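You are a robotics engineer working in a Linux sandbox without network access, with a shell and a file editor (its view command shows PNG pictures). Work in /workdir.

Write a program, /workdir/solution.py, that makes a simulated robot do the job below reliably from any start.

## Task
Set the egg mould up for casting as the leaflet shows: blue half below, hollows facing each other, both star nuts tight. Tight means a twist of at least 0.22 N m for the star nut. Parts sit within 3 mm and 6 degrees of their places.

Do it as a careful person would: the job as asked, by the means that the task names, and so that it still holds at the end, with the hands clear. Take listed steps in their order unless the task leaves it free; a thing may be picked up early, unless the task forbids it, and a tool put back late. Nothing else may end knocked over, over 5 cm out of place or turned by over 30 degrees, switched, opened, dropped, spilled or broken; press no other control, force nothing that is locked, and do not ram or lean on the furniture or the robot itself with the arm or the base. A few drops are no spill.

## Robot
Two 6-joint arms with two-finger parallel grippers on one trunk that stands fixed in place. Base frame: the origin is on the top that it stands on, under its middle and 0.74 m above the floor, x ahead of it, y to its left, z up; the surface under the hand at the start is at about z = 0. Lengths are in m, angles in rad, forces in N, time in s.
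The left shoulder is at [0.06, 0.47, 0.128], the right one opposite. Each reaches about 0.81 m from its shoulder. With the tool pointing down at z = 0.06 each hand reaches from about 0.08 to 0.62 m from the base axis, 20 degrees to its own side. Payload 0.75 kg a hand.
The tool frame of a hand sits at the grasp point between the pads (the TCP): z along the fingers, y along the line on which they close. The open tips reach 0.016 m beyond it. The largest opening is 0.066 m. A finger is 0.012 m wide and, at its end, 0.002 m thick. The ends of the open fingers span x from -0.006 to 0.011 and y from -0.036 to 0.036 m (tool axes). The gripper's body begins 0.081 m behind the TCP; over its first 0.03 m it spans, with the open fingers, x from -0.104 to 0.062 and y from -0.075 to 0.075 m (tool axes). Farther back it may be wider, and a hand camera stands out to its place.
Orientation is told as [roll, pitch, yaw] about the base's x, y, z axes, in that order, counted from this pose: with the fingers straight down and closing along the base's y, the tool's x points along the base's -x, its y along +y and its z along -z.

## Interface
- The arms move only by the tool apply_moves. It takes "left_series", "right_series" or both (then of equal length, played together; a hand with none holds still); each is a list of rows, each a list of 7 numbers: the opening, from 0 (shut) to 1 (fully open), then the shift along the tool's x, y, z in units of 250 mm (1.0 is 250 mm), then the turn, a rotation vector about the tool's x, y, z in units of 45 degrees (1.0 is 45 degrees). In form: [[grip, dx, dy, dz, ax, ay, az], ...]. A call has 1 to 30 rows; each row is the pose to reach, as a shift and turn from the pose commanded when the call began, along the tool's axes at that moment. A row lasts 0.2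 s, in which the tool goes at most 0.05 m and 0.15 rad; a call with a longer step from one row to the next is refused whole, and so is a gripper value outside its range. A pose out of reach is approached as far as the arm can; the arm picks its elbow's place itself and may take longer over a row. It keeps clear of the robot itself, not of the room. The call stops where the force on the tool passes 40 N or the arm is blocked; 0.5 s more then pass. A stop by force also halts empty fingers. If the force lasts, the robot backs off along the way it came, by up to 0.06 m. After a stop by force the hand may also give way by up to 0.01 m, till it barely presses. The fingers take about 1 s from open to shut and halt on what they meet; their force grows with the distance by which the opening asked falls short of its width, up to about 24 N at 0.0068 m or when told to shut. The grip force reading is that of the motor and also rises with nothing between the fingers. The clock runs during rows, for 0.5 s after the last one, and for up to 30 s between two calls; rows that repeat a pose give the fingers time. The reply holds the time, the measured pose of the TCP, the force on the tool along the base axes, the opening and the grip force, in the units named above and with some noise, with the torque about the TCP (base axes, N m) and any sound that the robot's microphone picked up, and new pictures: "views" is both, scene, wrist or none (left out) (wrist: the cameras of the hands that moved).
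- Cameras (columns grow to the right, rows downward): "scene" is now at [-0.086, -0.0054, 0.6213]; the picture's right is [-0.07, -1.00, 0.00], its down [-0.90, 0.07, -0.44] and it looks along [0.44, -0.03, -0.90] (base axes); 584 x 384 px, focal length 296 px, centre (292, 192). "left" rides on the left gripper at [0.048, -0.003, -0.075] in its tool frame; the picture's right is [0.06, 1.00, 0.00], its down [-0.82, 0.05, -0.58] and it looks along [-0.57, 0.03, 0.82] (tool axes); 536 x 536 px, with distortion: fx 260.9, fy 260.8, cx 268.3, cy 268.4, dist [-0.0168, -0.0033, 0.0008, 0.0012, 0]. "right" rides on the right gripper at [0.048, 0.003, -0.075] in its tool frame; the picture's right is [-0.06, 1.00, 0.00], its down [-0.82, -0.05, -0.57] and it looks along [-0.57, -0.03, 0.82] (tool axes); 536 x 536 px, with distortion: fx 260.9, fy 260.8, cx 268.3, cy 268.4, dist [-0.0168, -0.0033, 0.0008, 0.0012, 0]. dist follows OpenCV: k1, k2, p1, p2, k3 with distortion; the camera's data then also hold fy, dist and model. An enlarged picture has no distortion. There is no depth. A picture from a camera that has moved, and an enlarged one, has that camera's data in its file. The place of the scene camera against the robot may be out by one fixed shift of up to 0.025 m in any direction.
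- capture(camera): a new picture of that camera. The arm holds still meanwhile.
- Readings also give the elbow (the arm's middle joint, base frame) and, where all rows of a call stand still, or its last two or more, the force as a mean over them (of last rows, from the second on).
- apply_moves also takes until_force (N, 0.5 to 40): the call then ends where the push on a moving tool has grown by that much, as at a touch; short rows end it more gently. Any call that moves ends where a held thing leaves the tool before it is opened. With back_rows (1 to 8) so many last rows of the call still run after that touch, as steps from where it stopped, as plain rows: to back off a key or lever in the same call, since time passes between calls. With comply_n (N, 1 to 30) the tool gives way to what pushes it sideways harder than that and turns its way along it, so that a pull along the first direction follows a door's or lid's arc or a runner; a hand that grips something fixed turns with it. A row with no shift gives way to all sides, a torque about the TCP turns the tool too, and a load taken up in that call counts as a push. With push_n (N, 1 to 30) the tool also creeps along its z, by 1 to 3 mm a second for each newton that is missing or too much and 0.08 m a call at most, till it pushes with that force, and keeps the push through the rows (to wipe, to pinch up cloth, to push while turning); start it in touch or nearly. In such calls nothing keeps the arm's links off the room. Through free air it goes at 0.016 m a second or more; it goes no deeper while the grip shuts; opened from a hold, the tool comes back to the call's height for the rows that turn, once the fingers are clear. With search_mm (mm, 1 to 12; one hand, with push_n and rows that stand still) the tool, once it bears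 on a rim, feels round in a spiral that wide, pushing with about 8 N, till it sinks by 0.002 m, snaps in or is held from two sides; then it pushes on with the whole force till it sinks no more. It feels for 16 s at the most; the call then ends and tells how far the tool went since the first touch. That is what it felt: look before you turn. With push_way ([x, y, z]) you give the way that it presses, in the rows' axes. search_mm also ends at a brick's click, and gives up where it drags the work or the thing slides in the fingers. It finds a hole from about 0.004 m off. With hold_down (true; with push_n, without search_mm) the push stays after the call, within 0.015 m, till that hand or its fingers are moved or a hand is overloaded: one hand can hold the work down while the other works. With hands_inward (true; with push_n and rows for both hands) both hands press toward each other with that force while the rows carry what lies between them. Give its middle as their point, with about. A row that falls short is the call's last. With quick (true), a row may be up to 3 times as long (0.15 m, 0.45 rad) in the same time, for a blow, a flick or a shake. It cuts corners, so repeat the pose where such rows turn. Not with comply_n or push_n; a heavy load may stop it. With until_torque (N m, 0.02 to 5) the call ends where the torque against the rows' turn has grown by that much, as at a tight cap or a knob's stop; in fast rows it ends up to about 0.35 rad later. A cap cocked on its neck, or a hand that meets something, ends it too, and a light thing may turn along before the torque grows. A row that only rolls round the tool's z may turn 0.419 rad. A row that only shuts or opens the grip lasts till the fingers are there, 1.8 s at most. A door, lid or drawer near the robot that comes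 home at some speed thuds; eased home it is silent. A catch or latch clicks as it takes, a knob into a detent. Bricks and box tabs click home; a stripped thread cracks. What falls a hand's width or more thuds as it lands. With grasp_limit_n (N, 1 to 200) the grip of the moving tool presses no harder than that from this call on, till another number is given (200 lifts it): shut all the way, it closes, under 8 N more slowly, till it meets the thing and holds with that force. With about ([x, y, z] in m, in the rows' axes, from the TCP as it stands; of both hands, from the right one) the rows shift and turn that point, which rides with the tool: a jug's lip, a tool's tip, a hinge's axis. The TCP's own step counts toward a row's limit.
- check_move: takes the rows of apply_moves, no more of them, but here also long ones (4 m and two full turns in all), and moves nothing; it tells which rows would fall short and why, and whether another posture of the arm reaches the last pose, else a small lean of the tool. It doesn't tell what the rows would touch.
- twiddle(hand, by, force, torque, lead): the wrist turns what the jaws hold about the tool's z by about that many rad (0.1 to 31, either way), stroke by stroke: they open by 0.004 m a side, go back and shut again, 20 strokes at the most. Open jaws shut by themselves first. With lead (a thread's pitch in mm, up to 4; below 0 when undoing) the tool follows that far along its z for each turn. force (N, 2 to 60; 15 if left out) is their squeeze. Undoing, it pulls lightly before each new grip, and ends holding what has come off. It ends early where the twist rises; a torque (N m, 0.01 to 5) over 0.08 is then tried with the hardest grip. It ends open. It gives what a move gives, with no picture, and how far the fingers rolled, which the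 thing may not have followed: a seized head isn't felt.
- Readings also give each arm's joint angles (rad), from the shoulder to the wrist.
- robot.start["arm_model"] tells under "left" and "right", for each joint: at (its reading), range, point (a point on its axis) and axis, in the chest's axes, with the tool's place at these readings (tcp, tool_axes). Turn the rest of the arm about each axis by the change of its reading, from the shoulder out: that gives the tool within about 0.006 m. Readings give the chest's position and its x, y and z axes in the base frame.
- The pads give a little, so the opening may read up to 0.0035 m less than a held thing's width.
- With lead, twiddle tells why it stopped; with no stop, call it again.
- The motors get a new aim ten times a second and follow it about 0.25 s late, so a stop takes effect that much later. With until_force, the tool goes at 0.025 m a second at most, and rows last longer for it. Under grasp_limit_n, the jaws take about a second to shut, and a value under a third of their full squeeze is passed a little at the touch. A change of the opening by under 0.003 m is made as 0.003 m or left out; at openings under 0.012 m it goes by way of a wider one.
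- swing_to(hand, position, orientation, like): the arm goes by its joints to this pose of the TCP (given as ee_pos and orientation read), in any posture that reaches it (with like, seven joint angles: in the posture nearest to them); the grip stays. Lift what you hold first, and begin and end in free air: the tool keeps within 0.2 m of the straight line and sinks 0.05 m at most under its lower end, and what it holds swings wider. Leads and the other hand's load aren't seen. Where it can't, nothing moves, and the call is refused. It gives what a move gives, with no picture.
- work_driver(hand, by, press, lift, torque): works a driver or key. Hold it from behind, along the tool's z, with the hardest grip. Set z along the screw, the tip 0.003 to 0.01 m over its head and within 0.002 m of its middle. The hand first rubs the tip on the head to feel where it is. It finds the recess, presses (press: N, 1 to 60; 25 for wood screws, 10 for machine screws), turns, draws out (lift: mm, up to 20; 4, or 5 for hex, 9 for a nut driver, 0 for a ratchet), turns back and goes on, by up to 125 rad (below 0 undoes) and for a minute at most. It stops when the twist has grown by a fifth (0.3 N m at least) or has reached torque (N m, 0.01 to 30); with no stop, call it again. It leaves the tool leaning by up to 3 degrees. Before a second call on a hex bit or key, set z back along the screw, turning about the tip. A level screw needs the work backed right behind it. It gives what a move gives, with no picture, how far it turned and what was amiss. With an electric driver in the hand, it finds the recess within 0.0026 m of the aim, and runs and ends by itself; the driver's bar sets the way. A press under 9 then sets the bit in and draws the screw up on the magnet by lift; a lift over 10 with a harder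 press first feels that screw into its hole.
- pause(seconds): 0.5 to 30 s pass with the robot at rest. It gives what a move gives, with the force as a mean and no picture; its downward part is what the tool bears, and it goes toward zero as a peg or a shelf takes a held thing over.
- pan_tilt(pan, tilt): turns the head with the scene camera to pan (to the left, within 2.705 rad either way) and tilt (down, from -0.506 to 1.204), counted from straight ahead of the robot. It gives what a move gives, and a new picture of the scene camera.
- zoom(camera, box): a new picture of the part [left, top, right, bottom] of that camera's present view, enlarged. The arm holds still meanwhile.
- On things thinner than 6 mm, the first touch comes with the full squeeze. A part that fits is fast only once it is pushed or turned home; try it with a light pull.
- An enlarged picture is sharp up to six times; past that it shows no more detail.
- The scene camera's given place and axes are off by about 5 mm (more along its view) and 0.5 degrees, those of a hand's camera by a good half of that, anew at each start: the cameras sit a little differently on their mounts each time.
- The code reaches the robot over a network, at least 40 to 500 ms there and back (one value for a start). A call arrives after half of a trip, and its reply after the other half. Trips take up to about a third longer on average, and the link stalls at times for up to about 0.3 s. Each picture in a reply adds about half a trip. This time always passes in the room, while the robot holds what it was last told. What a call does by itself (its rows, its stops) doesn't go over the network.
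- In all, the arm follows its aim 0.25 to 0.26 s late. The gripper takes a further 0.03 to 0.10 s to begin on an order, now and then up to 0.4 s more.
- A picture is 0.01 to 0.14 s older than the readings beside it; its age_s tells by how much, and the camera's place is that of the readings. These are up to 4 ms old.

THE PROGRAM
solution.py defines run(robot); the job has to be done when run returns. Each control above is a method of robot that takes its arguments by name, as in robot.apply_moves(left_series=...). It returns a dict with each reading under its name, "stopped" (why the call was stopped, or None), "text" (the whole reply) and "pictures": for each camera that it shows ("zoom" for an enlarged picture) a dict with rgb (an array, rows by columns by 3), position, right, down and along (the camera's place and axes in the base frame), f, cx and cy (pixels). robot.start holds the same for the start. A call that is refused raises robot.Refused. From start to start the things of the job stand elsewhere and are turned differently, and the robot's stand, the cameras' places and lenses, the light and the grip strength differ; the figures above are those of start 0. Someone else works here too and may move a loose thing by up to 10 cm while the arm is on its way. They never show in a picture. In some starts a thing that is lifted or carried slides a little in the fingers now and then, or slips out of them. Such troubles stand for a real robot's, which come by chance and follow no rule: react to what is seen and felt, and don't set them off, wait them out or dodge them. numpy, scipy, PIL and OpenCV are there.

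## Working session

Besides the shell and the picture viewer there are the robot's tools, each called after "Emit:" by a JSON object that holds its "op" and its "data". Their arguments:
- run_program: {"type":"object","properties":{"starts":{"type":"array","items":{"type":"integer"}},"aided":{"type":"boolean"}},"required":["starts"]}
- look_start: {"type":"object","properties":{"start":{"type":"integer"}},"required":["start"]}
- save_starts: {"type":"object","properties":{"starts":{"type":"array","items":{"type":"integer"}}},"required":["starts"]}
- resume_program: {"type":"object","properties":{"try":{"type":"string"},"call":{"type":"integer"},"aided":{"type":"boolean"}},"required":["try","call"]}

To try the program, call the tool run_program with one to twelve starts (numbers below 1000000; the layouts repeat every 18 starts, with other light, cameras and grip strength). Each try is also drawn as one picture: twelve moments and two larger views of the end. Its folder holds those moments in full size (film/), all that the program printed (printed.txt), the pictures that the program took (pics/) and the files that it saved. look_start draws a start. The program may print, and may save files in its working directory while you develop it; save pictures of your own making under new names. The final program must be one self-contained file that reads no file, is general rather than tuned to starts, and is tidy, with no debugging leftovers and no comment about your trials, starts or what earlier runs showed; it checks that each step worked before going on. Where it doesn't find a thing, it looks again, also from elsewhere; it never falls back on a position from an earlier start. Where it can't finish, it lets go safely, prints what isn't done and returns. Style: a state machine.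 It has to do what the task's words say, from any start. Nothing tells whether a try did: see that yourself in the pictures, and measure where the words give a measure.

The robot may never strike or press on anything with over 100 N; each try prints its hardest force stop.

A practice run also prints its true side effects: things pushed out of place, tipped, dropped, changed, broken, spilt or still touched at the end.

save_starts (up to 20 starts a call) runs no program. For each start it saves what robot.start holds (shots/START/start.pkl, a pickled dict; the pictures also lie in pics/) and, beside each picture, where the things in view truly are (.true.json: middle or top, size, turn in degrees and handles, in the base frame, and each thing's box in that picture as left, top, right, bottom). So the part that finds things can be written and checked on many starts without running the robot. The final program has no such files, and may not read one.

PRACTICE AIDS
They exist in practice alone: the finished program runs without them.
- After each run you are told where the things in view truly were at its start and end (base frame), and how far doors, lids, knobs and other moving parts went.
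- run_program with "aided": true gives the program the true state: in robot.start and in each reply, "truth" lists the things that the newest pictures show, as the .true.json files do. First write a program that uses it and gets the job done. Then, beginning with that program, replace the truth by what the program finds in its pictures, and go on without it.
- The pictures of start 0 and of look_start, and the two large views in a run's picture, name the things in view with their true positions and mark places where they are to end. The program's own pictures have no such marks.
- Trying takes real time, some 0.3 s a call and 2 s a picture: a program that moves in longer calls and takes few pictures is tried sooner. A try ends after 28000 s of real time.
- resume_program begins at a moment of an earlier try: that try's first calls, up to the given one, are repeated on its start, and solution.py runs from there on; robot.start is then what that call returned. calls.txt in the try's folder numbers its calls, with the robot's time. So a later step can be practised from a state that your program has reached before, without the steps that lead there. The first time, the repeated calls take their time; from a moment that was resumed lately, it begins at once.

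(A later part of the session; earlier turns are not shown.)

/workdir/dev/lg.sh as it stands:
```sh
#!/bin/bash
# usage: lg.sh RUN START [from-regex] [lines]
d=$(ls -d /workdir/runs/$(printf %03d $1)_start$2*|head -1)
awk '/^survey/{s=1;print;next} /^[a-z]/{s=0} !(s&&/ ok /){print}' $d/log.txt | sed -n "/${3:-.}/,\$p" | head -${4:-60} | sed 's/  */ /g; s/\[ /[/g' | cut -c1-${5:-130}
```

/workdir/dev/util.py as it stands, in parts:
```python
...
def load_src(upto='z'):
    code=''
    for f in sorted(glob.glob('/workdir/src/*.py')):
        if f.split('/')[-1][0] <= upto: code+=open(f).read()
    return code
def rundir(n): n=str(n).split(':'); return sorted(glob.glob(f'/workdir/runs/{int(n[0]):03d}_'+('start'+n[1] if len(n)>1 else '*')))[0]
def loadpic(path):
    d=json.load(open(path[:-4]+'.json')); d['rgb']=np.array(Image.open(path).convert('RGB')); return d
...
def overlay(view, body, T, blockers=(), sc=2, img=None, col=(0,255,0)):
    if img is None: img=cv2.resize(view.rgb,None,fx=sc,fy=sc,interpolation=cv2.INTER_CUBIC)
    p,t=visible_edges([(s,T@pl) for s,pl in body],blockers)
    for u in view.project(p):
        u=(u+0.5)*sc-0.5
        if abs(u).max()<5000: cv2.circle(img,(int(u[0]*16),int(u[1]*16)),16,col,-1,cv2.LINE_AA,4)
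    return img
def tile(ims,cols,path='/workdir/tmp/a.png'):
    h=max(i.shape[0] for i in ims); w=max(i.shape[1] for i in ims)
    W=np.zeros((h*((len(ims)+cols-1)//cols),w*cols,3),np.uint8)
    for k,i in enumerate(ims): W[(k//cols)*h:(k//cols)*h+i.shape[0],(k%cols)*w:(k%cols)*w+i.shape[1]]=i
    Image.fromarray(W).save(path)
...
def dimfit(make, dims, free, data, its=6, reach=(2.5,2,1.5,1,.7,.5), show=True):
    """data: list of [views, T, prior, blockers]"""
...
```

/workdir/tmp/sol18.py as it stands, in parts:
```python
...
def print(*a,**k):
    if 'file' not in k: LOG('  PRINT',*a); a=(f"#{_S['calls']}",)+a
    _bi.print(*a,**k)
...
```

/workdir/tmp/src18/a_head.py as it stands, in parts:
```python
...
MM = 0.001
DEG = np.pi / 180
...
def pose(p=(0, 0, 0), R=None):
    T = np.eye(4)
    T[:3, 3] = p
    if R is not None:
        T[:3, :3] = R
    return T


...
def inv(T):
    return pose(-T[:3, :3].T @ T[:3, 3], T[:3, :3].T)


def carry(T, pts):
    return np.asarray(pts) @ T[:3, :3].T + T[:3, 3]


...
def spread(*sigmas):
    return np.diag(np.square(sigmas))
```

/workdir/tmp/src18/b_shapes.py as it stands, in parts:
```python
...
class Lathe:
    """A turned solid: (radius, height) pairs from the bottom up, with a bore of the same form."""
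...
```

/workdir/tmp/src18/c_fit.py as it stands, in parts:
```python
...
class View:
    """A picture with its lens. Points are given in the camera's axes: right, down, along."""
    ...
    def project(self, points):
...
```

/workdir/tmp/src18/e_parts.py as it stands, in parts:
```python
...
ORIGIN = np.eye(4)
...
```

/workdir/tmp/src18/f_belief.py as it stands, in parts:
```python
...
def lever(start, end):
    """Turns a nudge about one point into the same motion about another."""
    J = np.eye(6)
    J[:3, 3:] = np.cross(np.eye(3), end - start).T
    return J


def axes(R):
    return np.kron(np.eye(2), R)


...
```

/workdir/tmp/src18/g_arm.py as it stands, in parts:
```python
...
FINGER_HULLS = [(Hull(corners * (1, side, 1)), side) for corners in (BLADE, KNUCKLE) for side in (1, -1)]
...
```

View /workdir/tmp/a.png

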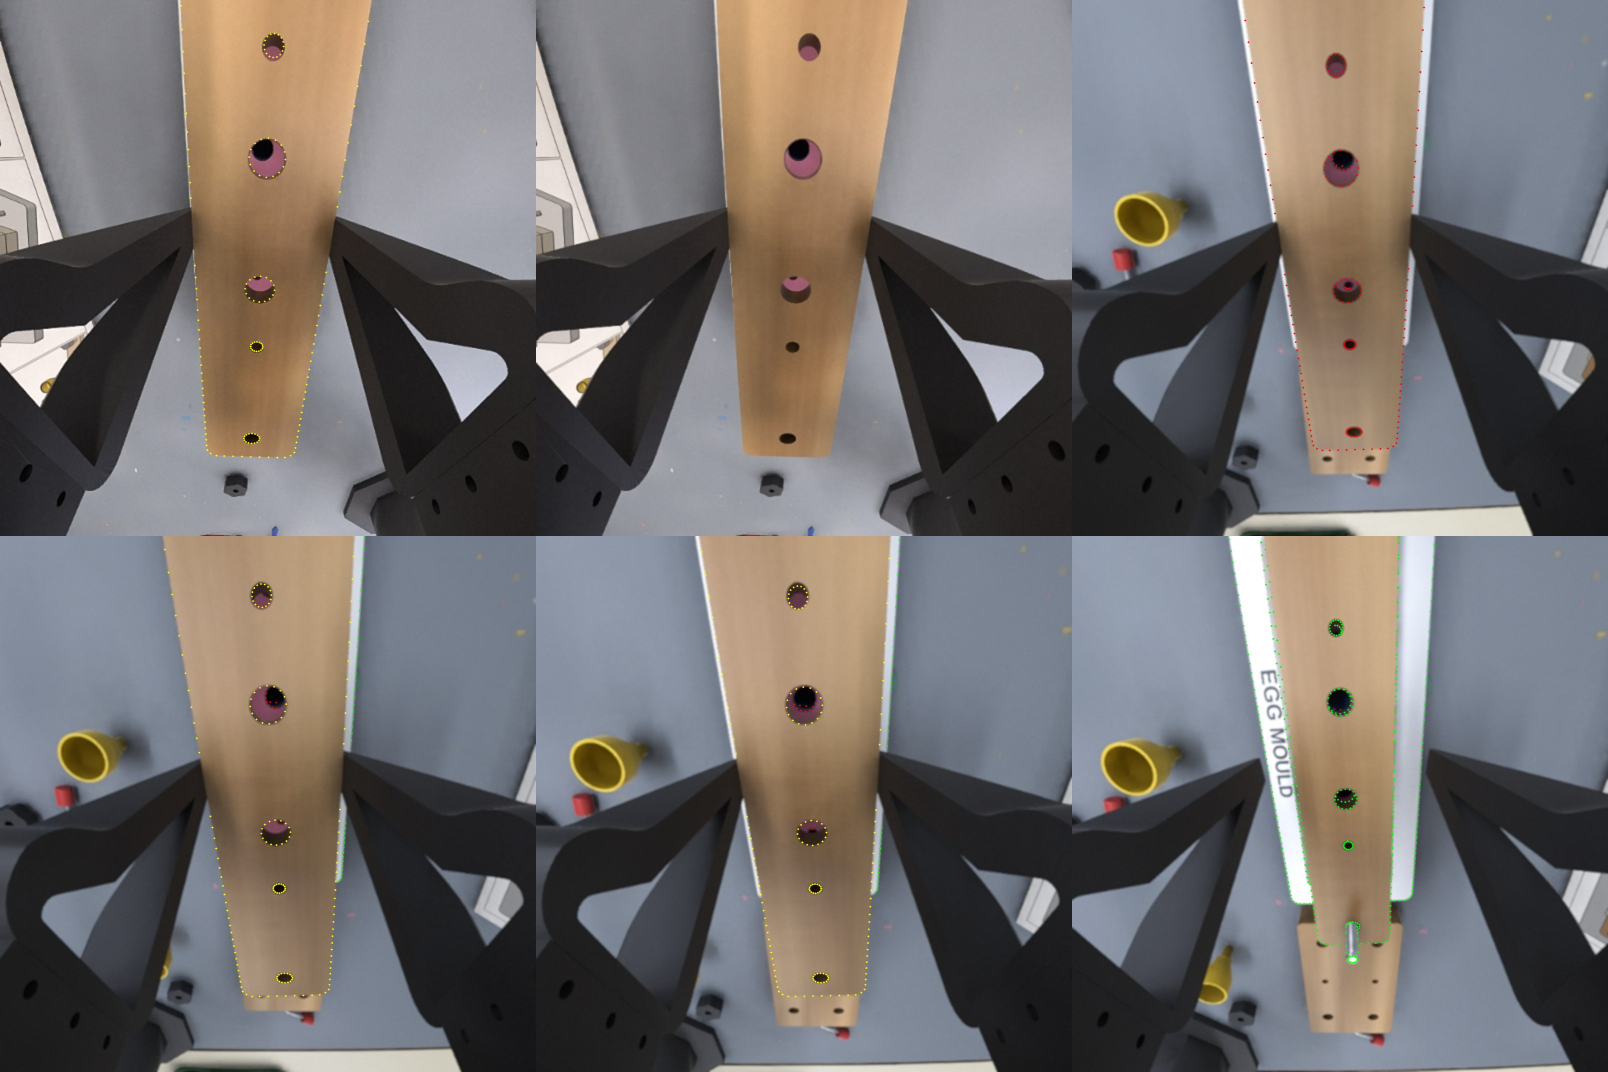

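```bash
cd /workdir && for d in runs/016* runs/017* runs/018*; do echo == $d; grep -A1 "JUMP" $d/log.txt | grep -B1 held | grep -v "^--" | paste - - | sed 's/  */ /g; s/\[ /[/g' | cut -c1-140; grep "held" $d/log.txt | awk '{for(i=1;i<=NF;i++) if($i ~ /^u[0-9]/ && substr($i,2)+0>3) print}' | sed 's/  */ /g; s/\[ /[/g'; done
```

```text
== runs/016_start0
 v101 held core pin ok s0.88 n26 u3.8 [-3.4 -0.1 1.9][0.2 -3.6 0.0]
== runs/016_start12
== runs/016_start3
== runs/017_start0
 JUMP from s0.67	 v67 held core pin ok s0.97 n40 u4.1 [2.7 -0.4 21.9][0.1 14.5 0.1]
 v67 held core pin ok s0.97 n40 u4.1 [2.7 -0.4 21.9][0.1 14.5 0.1]
== runs/018_start108
 JUMP from s0.63	 v65 held pink half ok s0.79 n137 u0.5 [0.2 -0.0 -0.8][-0.1 -2.3 -0.1]
 JUMP from s0.46	 v75 held pink half ok s0.83 n128 u0.8 [1.0 0.0 4.6][-0.1 0.3 -0.0]
 JUMP from s0.69	 v223 held core pin ok s0.82 n49 u2.7 [-5.5 0.5 15.2][-0.4 1.1 0.2]
 v46 held pink half ok s0.80 n136 u3.2 [0.3 0.0 -0.2][0.1 0.9 0.0]
 v59 held pink half ok s0.78 n136 u3.8 [0.2 0.0 -0.5][-0.1 1.0 -0.1]
== runs/018_start109
 JUMP from s0.31	 v37 held blue half ok s0.88 n132 u1.9 [-1.5 0.0 10.9][-0.0 0.0 -0.2]
 v22 held blue half NO s0.85 n131 u6.9 [-0.6 0.0 5.7][-0.0 0.3 -0.2]
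 v23 held blue half NO s0.85 n131 u6.9 [-0.6 0.0 5.8][-0.0 0.3 -0.2]
 v24 held blue half NO s0.86 n131 u6.9 [-0.6 0.0 5.8][-0.0 0.3 -0.2]
 v25 held blue half NO s0.85 n131 u6.6 [-0.7 0.0 5.6][-0.1 -0.0 -0.2]
 v26 held blue half NO s0.85 n131 u6.6 [-0.7 0.0 5.6][-0.0 -0.0 -0.2]
 v27 held blue half NO s0.85 n131 u6.6 [-0.7 0.0 5.6][-0.1 -0.0 -0.2]
 v28 held blue half NO s0.86 n131 u6.5 [-0.7 0.0 5.5][-0.1 0.0 -0.2]
 v29 held blue half NO s0.85 n130 u6.4 [-0.7 0.0 5.5][0.0 0.0 -0.2]
 v30 held blue half NO s0.86 n131 u6.5 [-0.8 0.0 5.6][-0.1 0.0 -0.2]
 v31 held blue half NO s0.85 n131 u6.3 [-0.7 0.0 5.4][-0.1 -0.0 -0.1]
 v32 held blue half NO s0.85 n131 u6.4 [-0.8 0.0 5.5][-0.1 -0.1 -0.1]
 v33 held blue half NO s0.85 n131 u6.3 [-0.8 0.0 5.4][-0.1 -0.1 -0.1]
 v34 held blue half NO s0.85 n131 u6.3 [-0.8 0.0 5.4][-0.1 -0.1 -0.1]
 v77 held clamp plate NO s0.79 n159 u5.1 [-1.2 0.0 4.5][-0.2 0.0 0.1]
== runs/018_start111
 JUMP from s0.61	 v45 held jacket ok s0.70 n186 u1.4 [2.6 0.0 4.6][0.2 0.1 0.3]
 JUMP from s0.32	 v83 held clamp plate ok s0.88 n144 u1.1 [1.6 -0.0 5.8][0.2 -0.1 -0.1]
 JUMP from s0.35	 v113 held clamp plate ok s0.88 n145 u1.3 [0.8 -0.1 5.9][0.3 -0.0 0.2]
 JUMP from s0.80	 v170 held clamp plate ok s0.89 n146 u1.2 [1.1 -0.0 4.7][0.3 0.0 0.2]
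 v144 held clamp plate ok s0.79 n155 u4.7 [0.0 -0.8 -0.6][8.3 -0.1 -1.6]
 v202 held clamp plate NO s0.84 n149 u7.7 [0.8 -0.1 4.7][0.0 0.3 0.3]
== runs/018_start120
 JUMP from s0.20	 v50 held jacket ok s0.71 n201 u3.2 [4.1 0.1 -2.4][-0.4 15.0 -0.1]
 JUMP from s0.66	 v53 held jacket ok s0.74 n202 u2.6 [-1.8 -0.4 0.8][1.1 0.1 -0.3]
 v50 held jacket ok s0.71 n201 u3.2 [4.1 0.1 -2.4][-0.4 15.0 -0.1]
```

```bash
cd /workdir && grep -h "held core" runs/01[678]*/log.txt | sed 's/  */ /g; s/\[ /[/g' | head -60
```

```text
 v100 held core pin ok s0.87 n21 u0.5 [0.2 -0.0 0.9][0.1 1.0 0.0]
 v101 held core pin ok s0.88 n26 u3.8 [-3.4 -0.1 1.9][0.2 -3.6 0.0]
 v102 held core pin ok s0.88 n28 u2.3 [-2.0 0.0 2.9][0.1 -0.6 0.0]
 v103 held core pin ok s0.85 n28 u1.9 [-1.5 0.1 2.5][-0.1 -0.2 -0.1]
 v104 held core pin ok s0.82 n28 u1.9 [-1.3 0.3 2.3][-0.1 -0.0 -0.1]
 v105 held core pin ok s0.82 n27 u1.7 [-1.3 -0.0 2.2][-0.0 -0.1 -0.0]
 v107 held core pin ok s0.83 n73 u0.9 [0.0 0.7 -0.4][0.0 0.2 1.0]
 v108 held core pin ok s0.79 n73 u0.3 [0.1 0.2 -0.4][-0.0 0.2 0.3]
 v113 held core pin ok s0.89 n31 u1.6 [-1.7 -0.5 -1.3][0.6 -3.8 0.3]
 v114 held core pin ok s0.87 n33 u1.1 [-0.8 -0.2 0.2][0.3 -1.1 0.3]
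 v66 held core pin ok s0.87 n20 u0.7 [0.3 0.3 1.1][-0.3 1.3 -0.1]
 v67 held core pin ok s0.97 n40 u4.1 [2.7 -0.4 21.9][0.1 14.5 0.1]
 v68 held core pin ok s0.97 n40 u1.1 [-1.4 -0.4 2.2][0.2 0.2 0.1]
 v69 held core pin ok s0.97 n40 u0.2 [-0.1 0.0 0.1][0.0 0.1 0.0]
 v70 held core pin ok s0.97 n40 u0.1 [0.0 -0.0 0.0][0.0 0.0 0.0]
 v75 held core pin ok s0.76 n70 u1.0 [-0.6 0.6 -0.4][0.0 0.9 1.0]
 v76 held core pin ok s0.71 n69 u1.6 [0.0 -0.6 0.2][0.0 -0.4 -0.5]
 v82 held core pin ok s0.85 n29 u2.8 [-3.5 -0.6 1.5][0.8 -3.7 0.3]
 v83 held core pin ok s0.81 n29 u1.9 [-1.5 0.1 2.3][-0.1 -0.2 -0.1]
 v84 held core pin ok s0.86 n29 u2.0 [-1.3 -0.2 2.2][0.2 -0.0 0.2]
 v85 held core pin ok s0.92 n29 u1.6 [-1.0 0.0 1.9][0.1 0.1 0.1]
 v223 held core pin ok s0.82 n49 u2.7 [-5.5 0.5 15.2][-0.4 1.1 0.2]
 v224 held core pin ok s0.80 n48 u2.8 [2.2 -0.5 -7.2][-0.1 -2.9 -0.1]
 v225 held core pin ok s0.83 n48 u1.9 [1.6 -0.1 -5.0][-0.0 -0.7 -0.0]
 v226 held core pin ok s0.83 n48 u1.4 [1.0 -0.0 -3.2][-0.1 -0.5 0.0]
 v227 held core pin ok s0.84 n48 u1.3 [0.8 0.0 -2.6][-0.1 -0.2 0.0]
 v228 held core pin ok s0.80 n49 u1.1 [0.7 0.0 -2.0][0.0 -0.1 -0.0]
 v239 held core pin ok s0.86 n55 u0.8 [-0.3 0.2 0.6][-0.0 0.3 0.6]
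 v240 held core pin ok s0.70 n56 u0.9 [-0.1 0.5 0.2][0.0 -0.2 0.1]
 v246 held core pin ok s0.88 n49 u1.0 [0.4 0.2 -1.3][-0.2 -0.4 0.1]
 v247 held core pin ok s0.82 n51 u0.4 [0.2 -0.0 -0.2][0.1 0.4 -0.0]
 v248 held core pin ok s0.80 n51 u0.5 [0.0 -0.0 0.3][0.0 0.3 0.0]
 v249 held core pin ok s0.79 n51 u0.5 [-0.1 0.0 0.4][0.0 0.3 0.0]
 v166 held core pin ok s0.81 n52 u0.9 [0.4 -0.1 -1.0][0.3 -0.2 -0.2]
 v167 held core pin ok s0.78 n52 u1.1 [0.2 -0.2 0.0][-0.1 0.9 0.1]
 v168 held core pin ok s0.71 n51 u0.9 [-0.2 -0.0 0.9][-0.1 0.3 0.1]
 v169 held core pin ok s0.74 n52 u0.9 [-0.2 0.0 0.9][-0.1 0.3 0.1]
 v174 held core pin ok s0.80 n65 u1.9 [0.1 1.2 -1.3][0.1 0.7 2.1]
 v177 held core pin ok s0.72 n65 u0.6 [0.3 0.0 -0.9][0.0 0.2 -0.1]
 v182 held core pin ok s0.88 n51 u1.2 [0.3 -0.0 -1.5][-0.1 -0.5 0.0]
 v183 held core pin ok s0.82 n50 u0.7 [0.3 0.0 -0.1][0.0 0.7 -0.0]
 v184 held core pin ok s0.82 n52 u0.6 [-0.0 0.1 0.4][-0.1 0.3 0.1]
 v185 held core pin ok s0.82 n52 u0.6 [-0.1 0.1 0.6][-0.0 0.2 0.0]
 v167 held core pin ok s0.79 n43 u1.1 [-1.0 -0.1 1.2][0.0 0.7 0.6]
 v168 held core pin ok s0.84 n44 u1.5 [0.8 -0.0 -0.7][-0.0 0.5 -0.4]
 v173 held core pin ok s0.83 n51 u0.8 [0.8 -0.3 -1.3][0.2 0.7 -0.1]
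 v174 held core pin ok s0.78 n48 u0.3 [0.0 0.1 0.0][-0.1 0.2 0.0]
 v175 held core pin ok s0.78 n49 u0.3 [-0.1 0.0 0.1][-0.0 0.2 0.0]
 v176 held core pin ok s0.74 n50 u0.5 [-0.2 -0.0 0.5][-0.1 0.0 0.1]
 v181 held core pin ok s0.89 n67 u0.7 [-0.7 0.0 0.6][0.1 -0.0 -0.6]
 v182 held core pin ok s0.84 n67 u1.0 [-0.8 0.0 1.1][-0.0 -0.0 -0.1]
 v187 held core pin ok s0.83 n50 u0.9 [0.6 -0.1 -1.6][-0.0 0.8 0.0]
 v188 held core pin ok s0.83 n51 u2.1 [0.3 0.0 1.6][-0.1 -0.4 0.0]
 v189 held core pin ok s0.82 n51 u1.0 [-0.1 -0.0 1.1][0.0 -0.1 0.0]
 v190 held core pin ok s0.84 n52 u0.9 [-0.3 -0.0 1.1][0.1 -0.0 -0.0]
```

```bash
cd /workdir && python3 - <<'E'
exec(open('/workdir/dev/util.py').read())
ims=[]
for r,k in (('17:0',66),('17:0',67),('18:108',223),('18:108',228),('18:108',246),('18:108',249),('18:109',166),('18:109',169)):
    im=cv2.imread(f'{rundir(r)}/v{k:03d}.jpg')[...,::-1]; im=im[200:700,330:730]; ims.append(im)
tile(ims,4)
E
dev/lg.sh 17 0 "^approach.*core" 60 150
```

```text
approach #510 t1172 right core pin seat lean 45 [169.8 -276.6 6.9]
 anchor True 3 [-7.6 -9.2 -3.0][1.2 -0.3 -0.7]
 v63 pin block ok s0.94 n155 u2.0 [-0.6 -0.8 -1.7][0.1 -0.2 0.5]
 v63 spout ok s0.87 n97 u1.9 [-1.2 -1.2 -0.7][0.2 -0.3 0.2]
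 v63 core pin ok s0.75 n87 u1.2 [0.5 -1.9 -0.5][-0.0 -0.1 -1.5]
descend #513 t1183
 line [-5.8 -8.1 -30.0][-0.6 0.6 -1.1] left [0.8 -0.9 -0.9][0.0 -0.3 0.1]
 v64 pin block ok s0.91 n95 u1.5 [-0.1 -1.3 0.4][0.0 -0.1 -0.2]
 v64 spout ok s0.92 n34 u0.4 [-0.2 0.1 -0.1][0.0 0.0 0.0]
 v64 core pin ok s0.78 n79 u1.5 [1.3 -0.5 -0.6][0.0 -0.1 -0.0]
 line [0.7 -1.5 -2.8][-0.0 -0.5 -0.2] left [0.4 -0.7 -0.7][0.0 -0.2 0.0]
 line [0.4 -0.7 -22.7][0.0 -0.2 0.0] left [-0.2 -0.5 -0.3][0.1 -0.1 -0.2]
 v65 pin block ok s0.58 n97 u0.7 [-0.1 -0.2 0.5][0.1 -0.2 -0.0]
 v65 core pin ok s0.88 n62 u1.7 [0.9 -1.3 -0.0][0.1 0.1 -0.1]
 line [-0.2 -1.5 0.2][0.2 -0.1 -0.3] left [-0.5 -0.2 0.4][0.2 -0.1 -0.1]
grasp #519 t1191
 fingers 0 -> 12.2 moved [-0.1 -0.3 0.0][0.0 -0.0 -0.1]
 line [0.0 0.0 45.0][0.0 0.0 0.0] left [0.1 -0.2 0.7][0.1 0.2 -0.1]
 v66 held core pin ok s0.87 n20 u0.7 [0.3 0.3 1.1][-0.3 1.3 -0.1]
 v66 pin block ok s0.95 n103 u1.2 [-0.1 0.8 -0.7][-0.1 0.1 0.3]
 v66 spout ok s0.95 n64 u0.6 [0.1 0.3 -0.1][-0.0 -0.1 -0.0]
carry_over #522 t1194
align #524 t1200
 JUMP from s0.67
 v67 held core pin ok s0.97 n40 u4.1 [2.7 -0.4 21.9][0.1 14.5 0.1]
 anchor True 9 [0.8 5.2 -6.1][-0.8 -1.1 0.5]
 v67 base ok s0.97 n63 u2.6 [0.5 -0.3 2.1][-0.8 0.7 -0.2]
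 v67 clamp plate ok s0.96 n59 u1.8 [0.3 -0.8 0.5][0.1 -0.0 -0.2]
 v67 star nut ok s0.80 n88 u0.9 [0.2 -0.3 0.2][0.2 0.1 -0.1]
 line [6.7 -1.0 7.0][-14.8 -5.1 -0.2] left [-0.1 0.9 -0.5][0.2 0.3 -0.1]
 line [-0.1 0.9 -0.5][0.2 0.3 -0.1] left [0.2 0.9 2.8][0.5 -0.0 -0.3]
 line [0.2 0.9 2.8][0.5 -0.0 -0.3] left [-0.3 0.5 0.3][0.2 0.2 -0.2]
 line [-0.3 0.5 0.3][0.2 0.2 -0.2] left [0.0 0.8 -0.2][0.2 0.1 -0.1]
 v68 held core pin ok s0.97 n40 u1.1 [-1.4 -0.4 2.2][0.2 0.2 0.1]
 anchor True 9 [-0.5 -2.2 -0.1][0.4 -0.0 -0.2]
 v68 base ok s0.97 n87 u1.7 [-0.7 0.8 0.2][0.0 -0.3 0.4]
 v68 clamp plate ok s0.87 n48 u0.9 [-0.0 0.0 -0.1][0.0 -0.0 -0.2]
 v68 jacket ok s0.88 n28 u3.3 [0.4 -0.1 -2.5][-0.2 0.0 -0.1]
 v68 star nut ok s0.79 n88 u1.3 [-0.2 -0.5 0.8][0.0 0.1 -0.0]
 line [-2.3 2.6 -2.5][0.4 -0.0 0.6] left [-0.6 -0.1 -0.0][0.3 0.1 0.2]
 v69 held core pin ok s0.97 n40 u0.2 [-0.1 0.0 0.1][0.0 0.1 0.0]
 v69 base ok s0.95 n89 u1.1 [-0.2 0.4 0.5][0.0 -0.1 -0.0]
 v69 clamp plate ok s0.89 n45 u1.2 [-0.1 0.1 0.4][0.0 -0.0 -0.2]
 v69 jacket ok s0.87 n28 u3.0 [0.4 0.0 -1.8][-0.2 0.0 -0.2]
 v69 star nut ok s0.77 n88 u1.2 [-0.1 -0.4 0.8][0.0 0.1 -0.1]
 line [-0.9 0.3 -0.9][0.3 -0.0 0.1] left [-0.5 -0.4 0.5][0.1 0.1 0.0]
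 v70 held core pin ok s0.97 n40 u0.1 [0.0 -0.0 0.0][0.0 0.0 0.0]
 v70 base ok s0.95 n88 u1.1 [0.1 0.0 0.7][0.1 -0.1 0.1]
 v70 clamp plate ok s0.89 n46 u1.2 [-0.0 0.1 0.4][0.0 -0.0 -0.2]
 v70 jacket ok s0.90 n27 u3.2 [0.4 -0.2 -1.9][-0.2 0.0 -0.2]
 v70 star nut ok s0.78 n88 u1.1 [-0.1 -0.3 0.7][0.0 0.1 -0.0]
insert #534 t1211
 line [-0.2 -0.5 -11.3][0.1 0.1 0.0] left [0.4 -0.4 0.7][-0.1 0.2 -0.1] press
 height 21.3
push_home #535 t1213
 line [0.4 -0.4 -14.1][-0.1 0.2 -0.1] left [0.2 -0.9 -5.1][-0.3 0.2 0.1] press
 height 12.2
 PUSH {'push_n': 12} {'_contact_force': [0.0, 4.1, 7.0], '_moment': [-0.07, 0.03, 0.11], '_opening': 0.0129}
 line [8.3 -7.8 -4.5][-1.3 0.0 -0.8] left [-2.1 4.3 3.1][1.6 -0.7 0.3] press
 height -10.3
```

View /workdir/tmp/a.png

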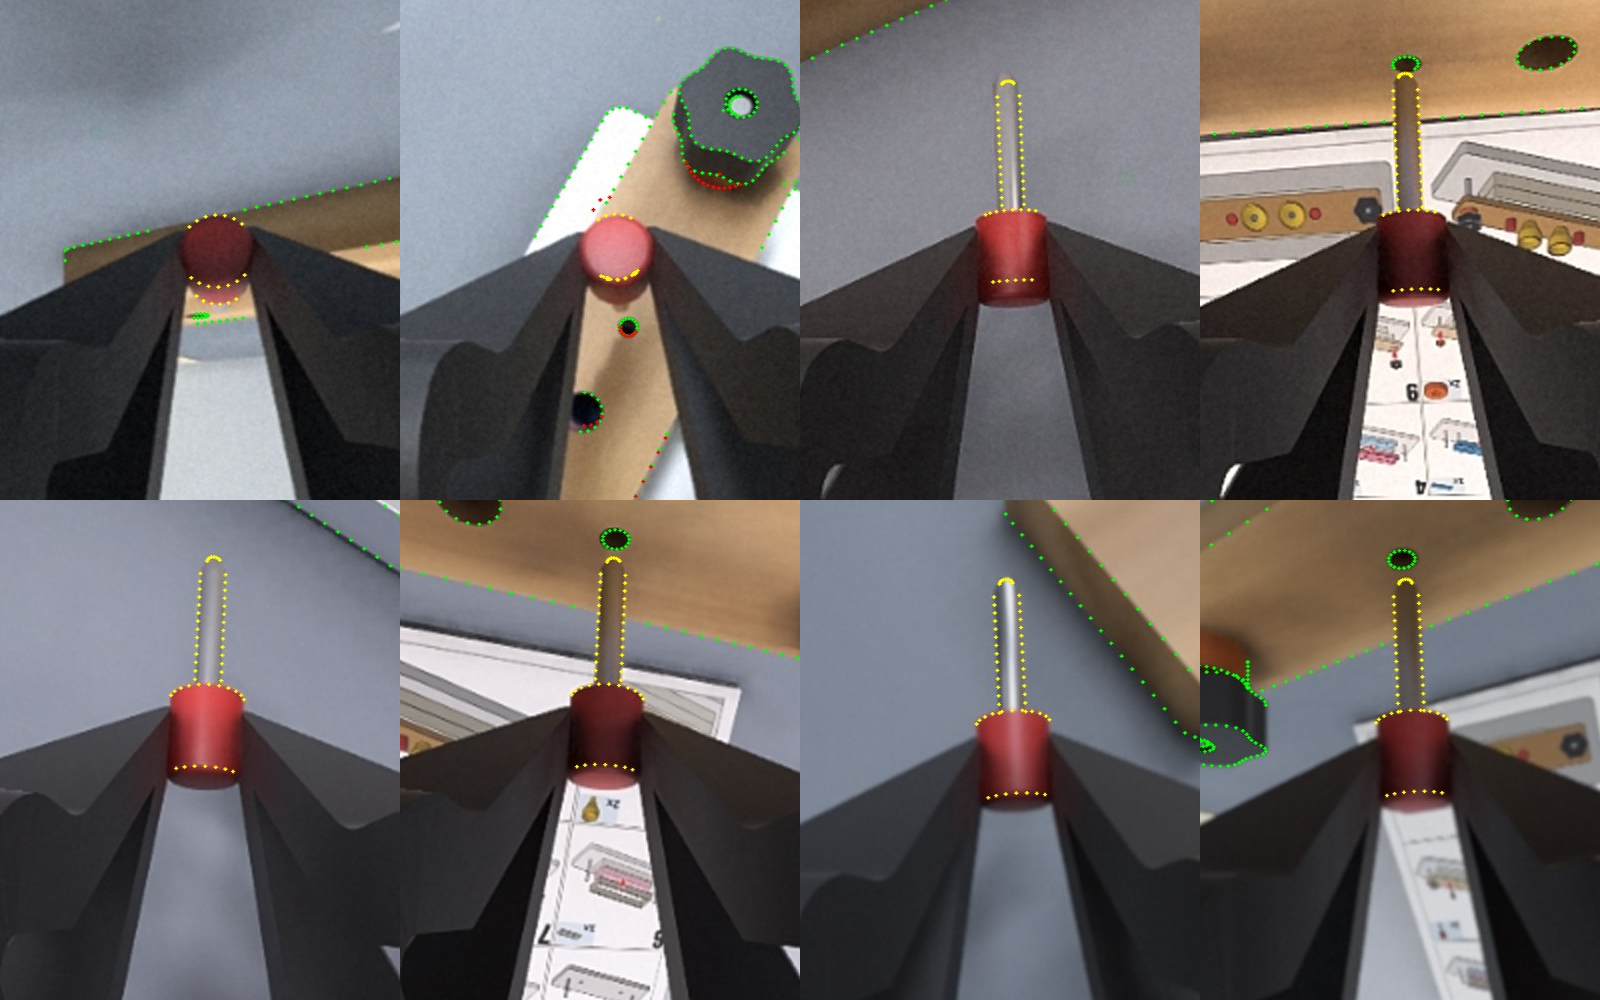

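```bash
cd /workdir && ls runs/018_start109/pics | head -12; cat > dev/held.py <<'E'
exec(open('/workdir/dev/util.py').read()); exec(load_src('h'))
def held(runs,name):
    out=[]
    for d in runs:
        try: F=pickle.load(open(d+'/fits.pkl','rb'))
        except Exception: continue
        P=[p for p in sorted(glob.glob(d+'/pics/*.png'),key=lambda p:int(p.split('/')[-1].split('_')[0])) if p.endswith(('left.png','right.png')) and not p.split('/')[-1].startswith('000')]
        for cap,kind,h,seat,T,s,n,mount,op in F:
            if h and kind==name and cap-1<len(P): out.append(dict(path=P[cap-1],T=T,s=s,n=n,mount=mount,op=op))
    return out
def blockers(h,m=1.5): return [(hull, inv(h['mount']) @ pose((0, side * h['op'] / 2, 0)), m * MM) for hull, side in FINGER_HULLS]
E
python3 - <<'E'
exec(open('/workdir/dev/held.py').read())
H=held(sorted(glob.glob('/workdir/runs/018*')),'core pin')
for h in H: print(h['path'][14:],round(h['s'],2),h['n'],(carry(h['mount']@h['T'],(0,0,.038))*1e3).round(1),(h['mount']@h['T'])[:3,2].round(2),round(h['op']*1e3,1))
E
grep -h -A8 '"core pin"' shots/0/pics/*scene.true.json | head -20
```

```text
000_left.json
000_left.png
000_right.json
000_right.png
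000_scene.json
000_scene.png
003_scene.json
003_scene.png
004_zoom.json
004_zoom.png
005_zoom.json
005_zoom.png
018_start108/pics/883_right.png 0.82 49 [-3.4  0.3 28.2] [-0.83 -0.01 -0.56] 12.3
018_start108/pics/886_right.png 0.8 48 [ 0.8 -0.2 16.8] [-0.8  -0.01 -0.6 ] 12.3
018_start108/pics/889_right.png 0.83 48 [ 1.2 -0.1 15.7] [-0.79 -0.01 -0.61] 12.3
018_start108/pics/894_right.png 0.83 48 [ 1.3 -0.2 15.4] [-0.79 -0.01 -0.62] 12.3
018_start108/pics/896_right.png 0.84 48 [ 1.5 -0.2 14.9] [-0.79 -0.01 -0.62] 12.3
018_start108/pics/898_right.png 0.8 49 [ 1.5 -0.2 14.8] [-0.78 -0.01 -0.62] 12.3
018_start108/pics/951_right.png 0.86 55 [ 1.6 -0.2 12.1] [-1.   -0.01  0.01] 12.6
018_start108/pics/955_right.png 0.7 56 [ 1.8  0.3 11.6] [-1.   -0.01  0.  ] 12.6
018_start108/pics/975_left.png 0.88 49 [ 3.8 -0.  12. ] [-0.7  -0.   -0.71] 12.6
018_start108/pics/978_left.png 0.82 51 [ 3.4  0.1 13.2] [-0.7  -0.   -0.71] 12.6
018_start108/pics/981_left.png 0.8 51 [ 3.3  0.1 13.7] [-0.7  -0.   -0.71] 12.6
018_start108/pics/983_left.png 0.79 51 [ 3.2  0.1 13.9] [-0.71 -0.   -0.71] 12.6
018_start109/pics/650_right.png 0.81 52 [ 4.   0.2 12.2] [-0.71  0.01 -0.71] 12.2
018_start109/pics/653_right.png 0.78 52 [ 3.5 -0.1 13.7] [-0.71  0.   -0.7 ] 12.2
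018_start109/pics/657_right.png 0.71 51 [ 3.2 -0.1 14.3] [-0.72  0.   -0.7 ] 12.2
018_start109/pics/660_right.png 0.74 52 [ 3.2 -0.2 14.6] [-0.72 -0.   -0.69] 12.2
018_start109/pics/678_right.png 0.8 65 [ 3.8 -0.2 10.2] [-1.   -0.04  0.01] 12.4
018_start109/pics/681_right.png 0.72 65 [ 3.9 -0.1 10.1] [-1.   -0.03  0.02] 12.4
018_start109/pics/701_left.png 0.88 51 [ 3.6 -0.1 11.1] [-0.7  -0.   -0.71] 12.6
018_start109/pics/704_left.png 0.82 50 [ 3.1  0.  12.7] [-0.71 -0.   -0.71] 12.6
018_start109/pics/709_left.png 0.82 52 [ 3.  -0.  13.1] [-0.71 -0.   -0.71] 12.6
018_start109/pics/712_left.png 0.82 52 [ 2.9  0.  13.4] [-0.71 -0.   -0.7 ] 12.6
018_start120/pics/651_right.png 0.79 43 [ 1.9  0.3 12.2] [ 1.    0.01 -0.02] 12.4
018_start120/pics/654_right.png 0.84 44 [ 3.2 -0.  10.6] [ 1.    0.   -0.02] 12.4
018_start120/pics/671_right.png 0.83 51 [ 3.4 -0.1 11.8] [-0.72  0.   -0.7 ] 12.2
018_start120/pics/674_right.png 0.78 48 [ 3.1 -0.1 12.6] [-0.72  0.   -0.7 ] 12.2
018_start120/pics/678_right.png 0.78 49 [ 2.9 -0.1 12.8] [-0.72  0.   -0.7 ] 12.2
018_start120/pics/680_right.png 0.74 50 [ 2.9 -0.2 13.2] [-0.72  0.   -0.7 ] 12.2
018_start120/pics/699_right.png 0.89 67 [ 3.2 15.  14.2] [0.01 1.   0.  ] 44.9
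018_start120/pics/702_right.png 0.84 67 [ 2.8 15.1 14.7] [0.01 1.   0.  ] 44.9
018_start120/pics/718_right.png 0.83 50 [ 3.  -0.1 12.5] [-0.72 -0.   -0.69] 12.6
018_start120/pics/721_right.png 0.83 51 [ 3.2 -0.2 14.7] [-0.71 -0.   -0.71] 12.6
018_start120/pics/725_right.png 0.82 51 [ 3.1 -0.1 14.8] [-0.71 -0.   -0.71] 12.6
018_start120/pics/729_right.png 0.84 52 [ 3.  -0.1 15. ] [-0.71  0.   -0.7 ] 12.6
{"time_s": 0.0, "things": [{"name": "lower mould half", "centre": [0.22, 0.339, 0.011], "size": [0.17, 0.044, 0.022], "yaw": -154.0, "tilt": 0, "foot_top_z": [0.0, 0.022], "box": [103, 165, 149, 237]}, {"name": "upper mould half", "centre": [0.284, 0.201, 0.011], "size": [0.17, 0.044, 0.022], "yaw": 14.0, "tilt": 0, "foot_top_z": [0.0, 0.022], "box": [174, 137, 208, 207]}, {"name": "clamp plate", "centre": [0.43, -0.019, 0.005], "size": [0.27, 0.05, 0.01], "yaw": -91.0, "tilt": 0, "foot_top_z": [0.0, 0.01], "box": [228, 107, 334, 129]}, {"name": "guide pin", "centre": [0.281, -0.234, 0.03], "size": [0.01, 0.01, 0.052], "yaw": -90.0, "tilt": 0, "foot_top_z": [0.004, 0.056], "box": [374, 149, 382, 160]}, {"name": "mould jacket", "centre": [0.489, 0.295, 0.011], "size": [0.183, 0.057, 0.021], "yaw": 0.0, "tilt": 0, "foot_top_z": [0.0, 0.021], "box": [143, 77, 176, 137]}, {"name": "spacer", "centre": [0.171, -0.001, 0.005], "size": [0.024, 0.024, 0.009], "yaw": -167.0, "tilt": 0, "foot_top_z": [0.0, 0.009], "box": [274, 205, 285, 217]}, {"name": "core pin", "centre": [0.203, -0.063, 0.007], "size": [0.014, 0.014, 0.046], "yaw": 72.0, "tilt": 90, "foot_top_z": [0.0, 0.014], "box": [303, 185, 311, 205]}, {"name": "pouring spout", "centre": [0.183, -0.176, 0.025], "size": [0.034, 0.034, 0.05], "yaw": -179.0, "tilt": 0, "foot_top_z": [0.0, 0.05], "box": [352, 185, 370, 204]}, {"name":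 "guide pin", "centre": [0.335, -0.234, 0.03], "size": [0.01, 0.01, 0.052], "yaw": -90.0, "tilt": 0, "foot_top_z": [0.004, 0.056], "box": [370, 129, 378, 141]}, {"name": "mould jacket", "centre": [0.446, -0.356, 0.011], "size": [0.183, 0.057, 0.021], "yaw": 90.0, "tilt": 0, "foot_top_z": [0.0, 0.021], "box": [372, 92, 448, 118]}, {"name": "spacer", "centre": [0.091, -0.03, 0.005], "size": [0.024, 0.024, 0.009], "yaw": 174.0, "tilt": 0, "foot_top_z": [0.0, 0.009], "box": [290, 239, 301, 252]}, {"name": "core pin", "centre": [0.173, -0.281, 0.007], "size": [0.014, 0.014, 0.046], "yaw": -112.0, "tilt": 90, "foot_top_z": [0.0, 0.014], "box": [400, 192, 408, 212]}, {"name": "pouring spout", "centre": [0.371, -0.455, 0.025], "size": [0.034, 0.034, 0.05], "yaw": 31.0, "tilt": 0, "foot_top_z": [0.0, 0.05], "box": [451, 110, 470, 130]}, {"name": "star nut", "centre": [0.187, 0.117, 0.009], "size": [0.035, 0.035, 0.017], "yaw": 19.0, "tilt": 0, "foot_top_z": [0.0, 0.017], "box": [217, 198, 234, 215]}, {"name": "star nut", "centre": [0.091, -0.156, 0.009], "size": [0.035, 0.035, 0.017], "yaw": -68.0, "tilt": 0, "foot_top_z": [0.0, 0.017], "box": [348, 232, 365, 250]}, {"name": "mould base", "centre": [0.323, -0.012, 0.049], "size": [0.3, 0.11, 0.098], "yaw": -90.0, "tilt": 0, "foot_top_z": [0.0, 0.098], "box": [217, 124, 346, 177]}]}
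```

```bash
cd /workdir && python3 - <<'E'
exec(open('/workdir/dev/held.py').read())
H=held(sorted(glob.glob('/workdir/runs/018*')),'core pin')
ims=[]
for k in (6,11,14,16,21,26,28,33):
    h=H[k]; v=View(loadpic(h['path'])); u=v.project(carry(h['T'],(0,0,.023))).astype(int)
    im=v.rgb[max(0,u[1]-80):u[1]+80,u[0]-(80 if k==28 else 40):u[0]+(80 if k==28 else 40)]
    im=(255*(im/255)**0.7).astype(np.uint8)
    ims.append(cv2.resize(im,None,fx=5 if k!=28 else 2.5,fy=5 if k!=28 else 2.5,interpolation=cv2.INTER_CUBIC))
tile(ims,4)
E
```

```text
(no output)
```

View /workdir/tmp/a.png

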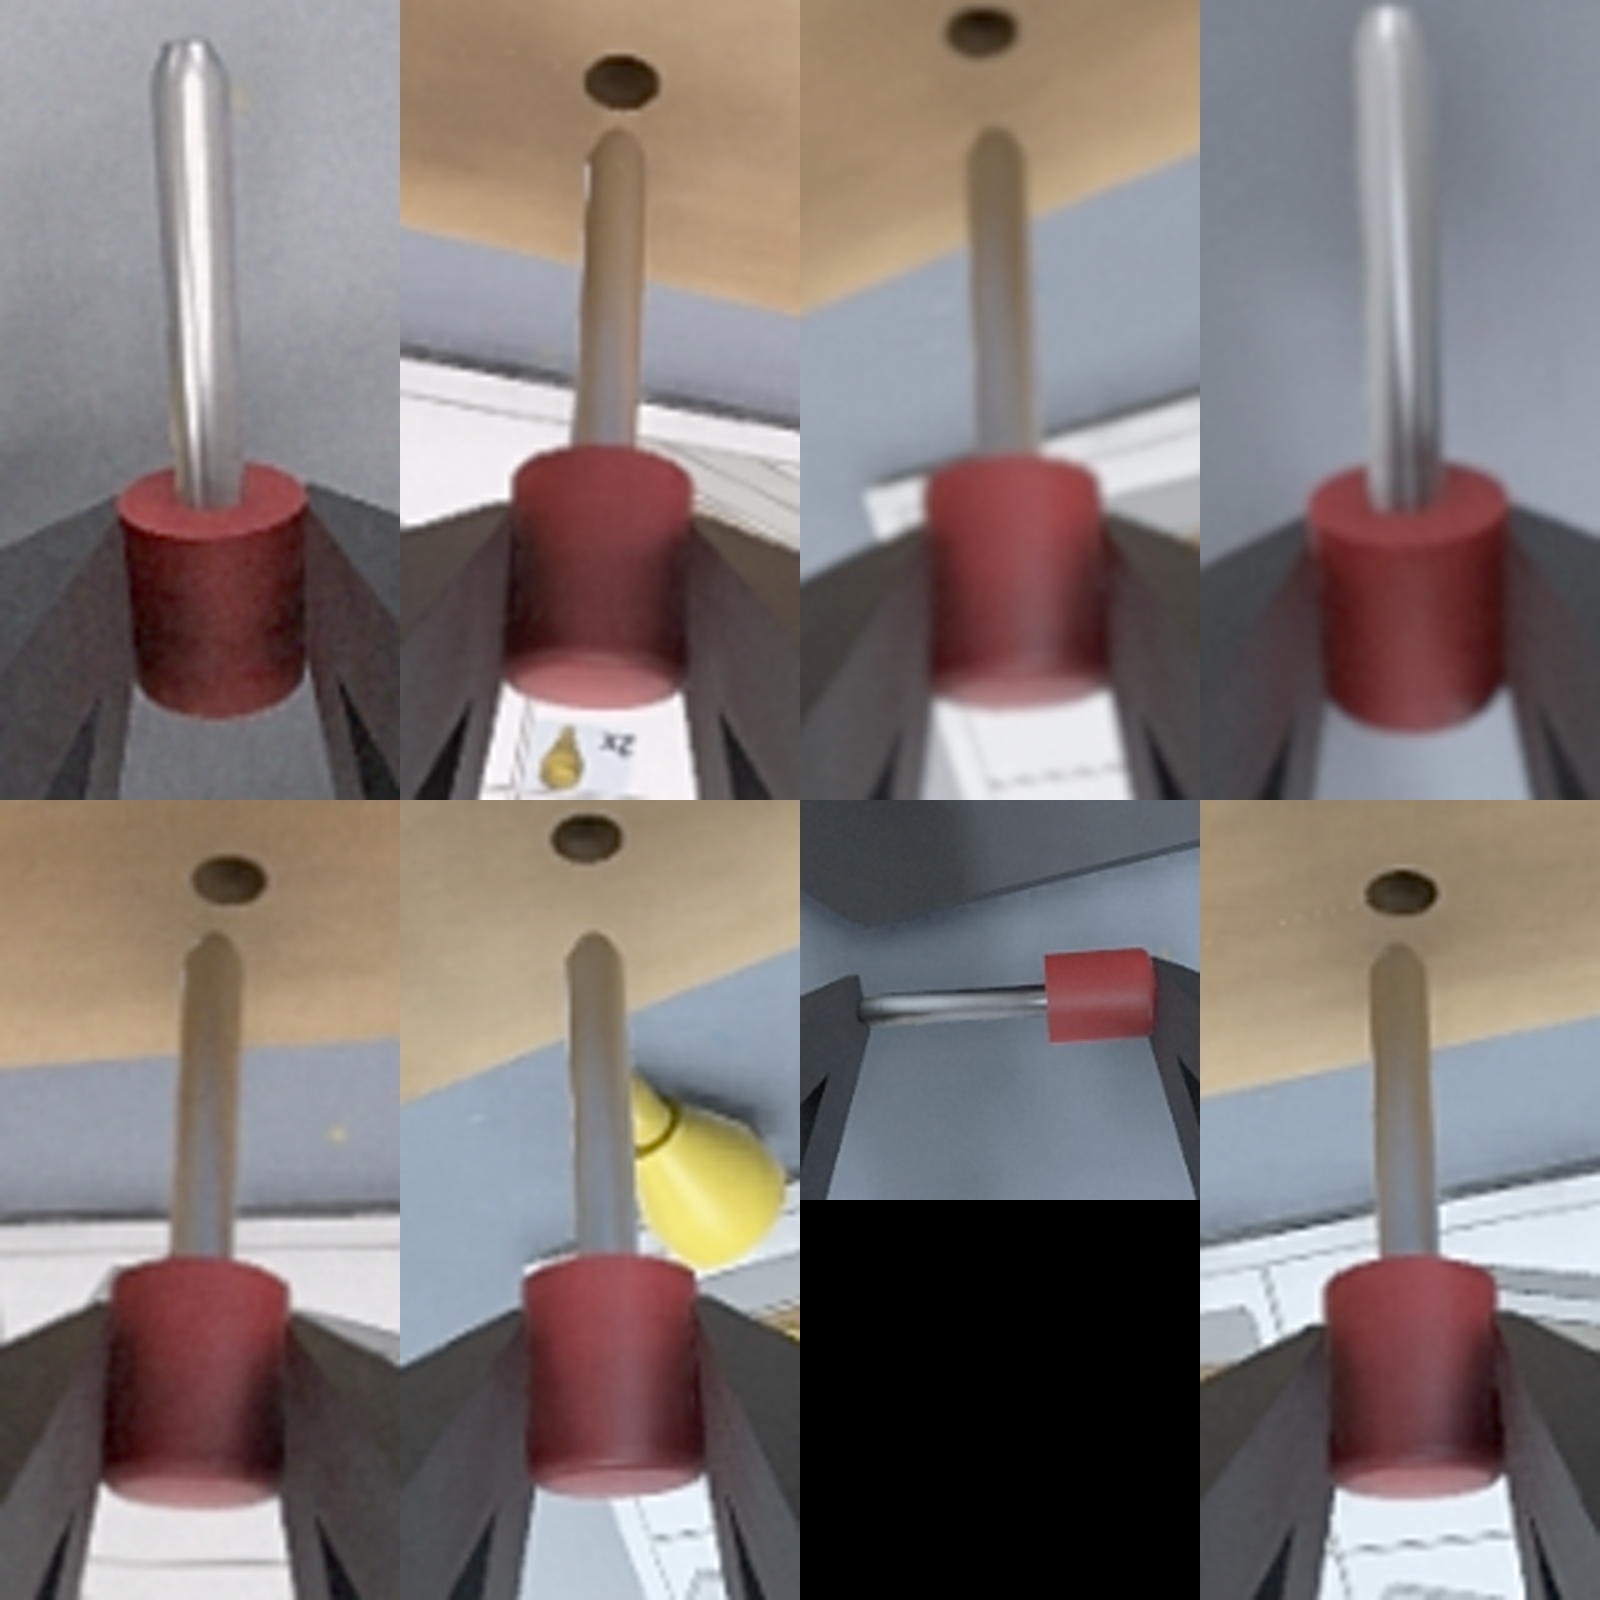

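```bash
cd /workdir && python3 - <<'E'
exec(open('/workdir/dev/held.py').read())
H=[h for h in held(sorted(glob.glob('/workdir/runs/018*')),'core pin')][6:]
def make(R,z0,ch,r,tr,tz):
    return [(Lathe([(R,z0),(R,46-ch),(R-ch,46)],rings=[0,2]),ORIGIN),(Lathe([(tr,0),(r,tz),(r,z0)],rings=[0]),ORIGIN)]
data=[]
for h in H:
    v=View(loadpic(h['path'])); T=h['T']
    J=lever(carry(T,(0,0,.038)),T[:3,3]); Rm=inv(h['mount'])[:3,:3]
    P=J@axes(Rm)@spread(2*MM,.5*MM,2*MM,1*DEG,2*DEG,1*DEG)@axes(Rm).T@J.T
    data.append([[v],T,P,blockers(h,0.8)])
dims,Ts=dimfit(make,dict(R=7,z0=30,ch=0.8,r=2.5,tr=1.3,tz=2),['R','z0','ch','r','tr','tz'],data,reach=(1,.7,.5,.5,.4,.4))
ims=[]
for k,(h,T,d) in enumerate(zip(H,Ts,data)):
    print((carry(h['mount']@T,(0,0,.038))*1e3).round(1),(carry(h['mount']@T,(0,0,0))*1e3).round(1),(h['mount']@T)[:3,2].round(2))
    if k in (0,5,8,10,15,20,22,27):
        v=d[0][0]; u=v.project(carry(T,(0,0,.023))).astype(int); im=overlay(v,make(**dims),T,d[3],5)
        ims.append(im[5*(u[1]-80):5*(u[1]+80),5*(u[0]-40):5*(u[0]+40)])
tile(ims,4)
E
```

```text
{'R': (6.9, 0.03), 'z0': (29.91, 0.04), 'ch': (1.18, 0.02), 'r': (2.44, 0.01), 'tr': (1.62, 0.06), 'tz': (2.0, 3.16)}
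[ 1.7 -0.2 11.9] [39.7  0.3 11.3] [-1.   -0.01  0.01]
[ 1.7  0.  11.7] [39.7  0.7 11.7] [-1.   -0.02  0.  ]
[ 3.5  0.  13. ] [30.   0.2 40.3] [-0.7  -0.   -0.72]
[ 3.4  0.1 13.3] [29.8  0.2 40.6] [-0.7  -0.   -0.72]
[ 3.3  0.1 13.6] [29.9  0.2 40.8] [-0.7  -0.   -0.71]
[ 3.3  0.1 13.6] [29.9  0.2 40.7] [-0.7  -0.   -0.71]
[ 3.2  0.  14.1] [30.6 -0.4 40.5] [-0.72  0.01 -0.69]
[ 3.2 -0.2 14.1] [30.4 -0.2 40.7] [-0.72  0.   -0.7 ]
[ 3.  -0.2 14.6] [30.3 -0.2 41.1] [-0.72  0.   -0.7 ]
[ 3.1 -0.1 14.4] [30.3 -0.1 40.9] [-0.72 -0.   -0.7 ]
[ 3.8 -0.2 10. ] [41.8  1.2  9.2] [-1.   -0.04  0.02]
[ 3.8 -0.2 10. ] [41.8  1.   9.3] [-1.   -0.03  0.02]
[ 3.1  0.  12.5] [29.8  0.  39.6] [-0.7   0.   -0.71]
[ 3.   0.  12.9] [29.7  0.1 39.9] [-0.7  -0.   -0.71]
[ 3.1  0.  12.7] [29.7  0.1 39.8] [-0.7  -0.   -0.71]
[ 3.   0.  12.8] [29.7  0.1 39.8] [-0.7  -0.   -0.71]
[ 3.2  0.1 10.6] [-34.8   0.   11.9] [ 1.    0.   -0.03]
[ 3.3 -0.1 10.2] [-34.7   0.1  11.6] [ 1.   -0.   -0.04]
[ 3.3 -0.1 12. ] [30.3 -0.3 38.7] [-0.71  0.01 -0.7 ]
[ 3.  -0.1 12.4] [30.1 -0.3 39.2] [-0.71  0.01 -0.7 ]
[ 2.9 -0.  12.6] [30.  -0.3 39.2] [-0.71  0.01 -0.7 ]
[ 3.1 -0.1 12.3] [30.1 -0.3 39.1] [-0.71  0.   -0.7 ]
[ 3.7 15.1 13.3] [  3.1 -22.9  13.3] [0.02 1.   0.  ]
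[ 3.3 15.1 13.8] [  2.8 -22.8  13.7] [0.01 1.   0.  ]
[ 2.9 -0.1 12.5] [30.1 -0.1 39. ] [-0.72 -0.   -0.7 ]
[ 3.6 -0.1 13.6] [30.  -0.1 40.9] [-0.69  0.   -0.72]
[ 3.4 -0.1 13.9] [29.9 -0.1 41.1] [-0.7   0.   -0.72]
[ 3.4 -0.1 13.9] [29.9 -0.1 41.1] [-0.7  -0.   -0.72]
```

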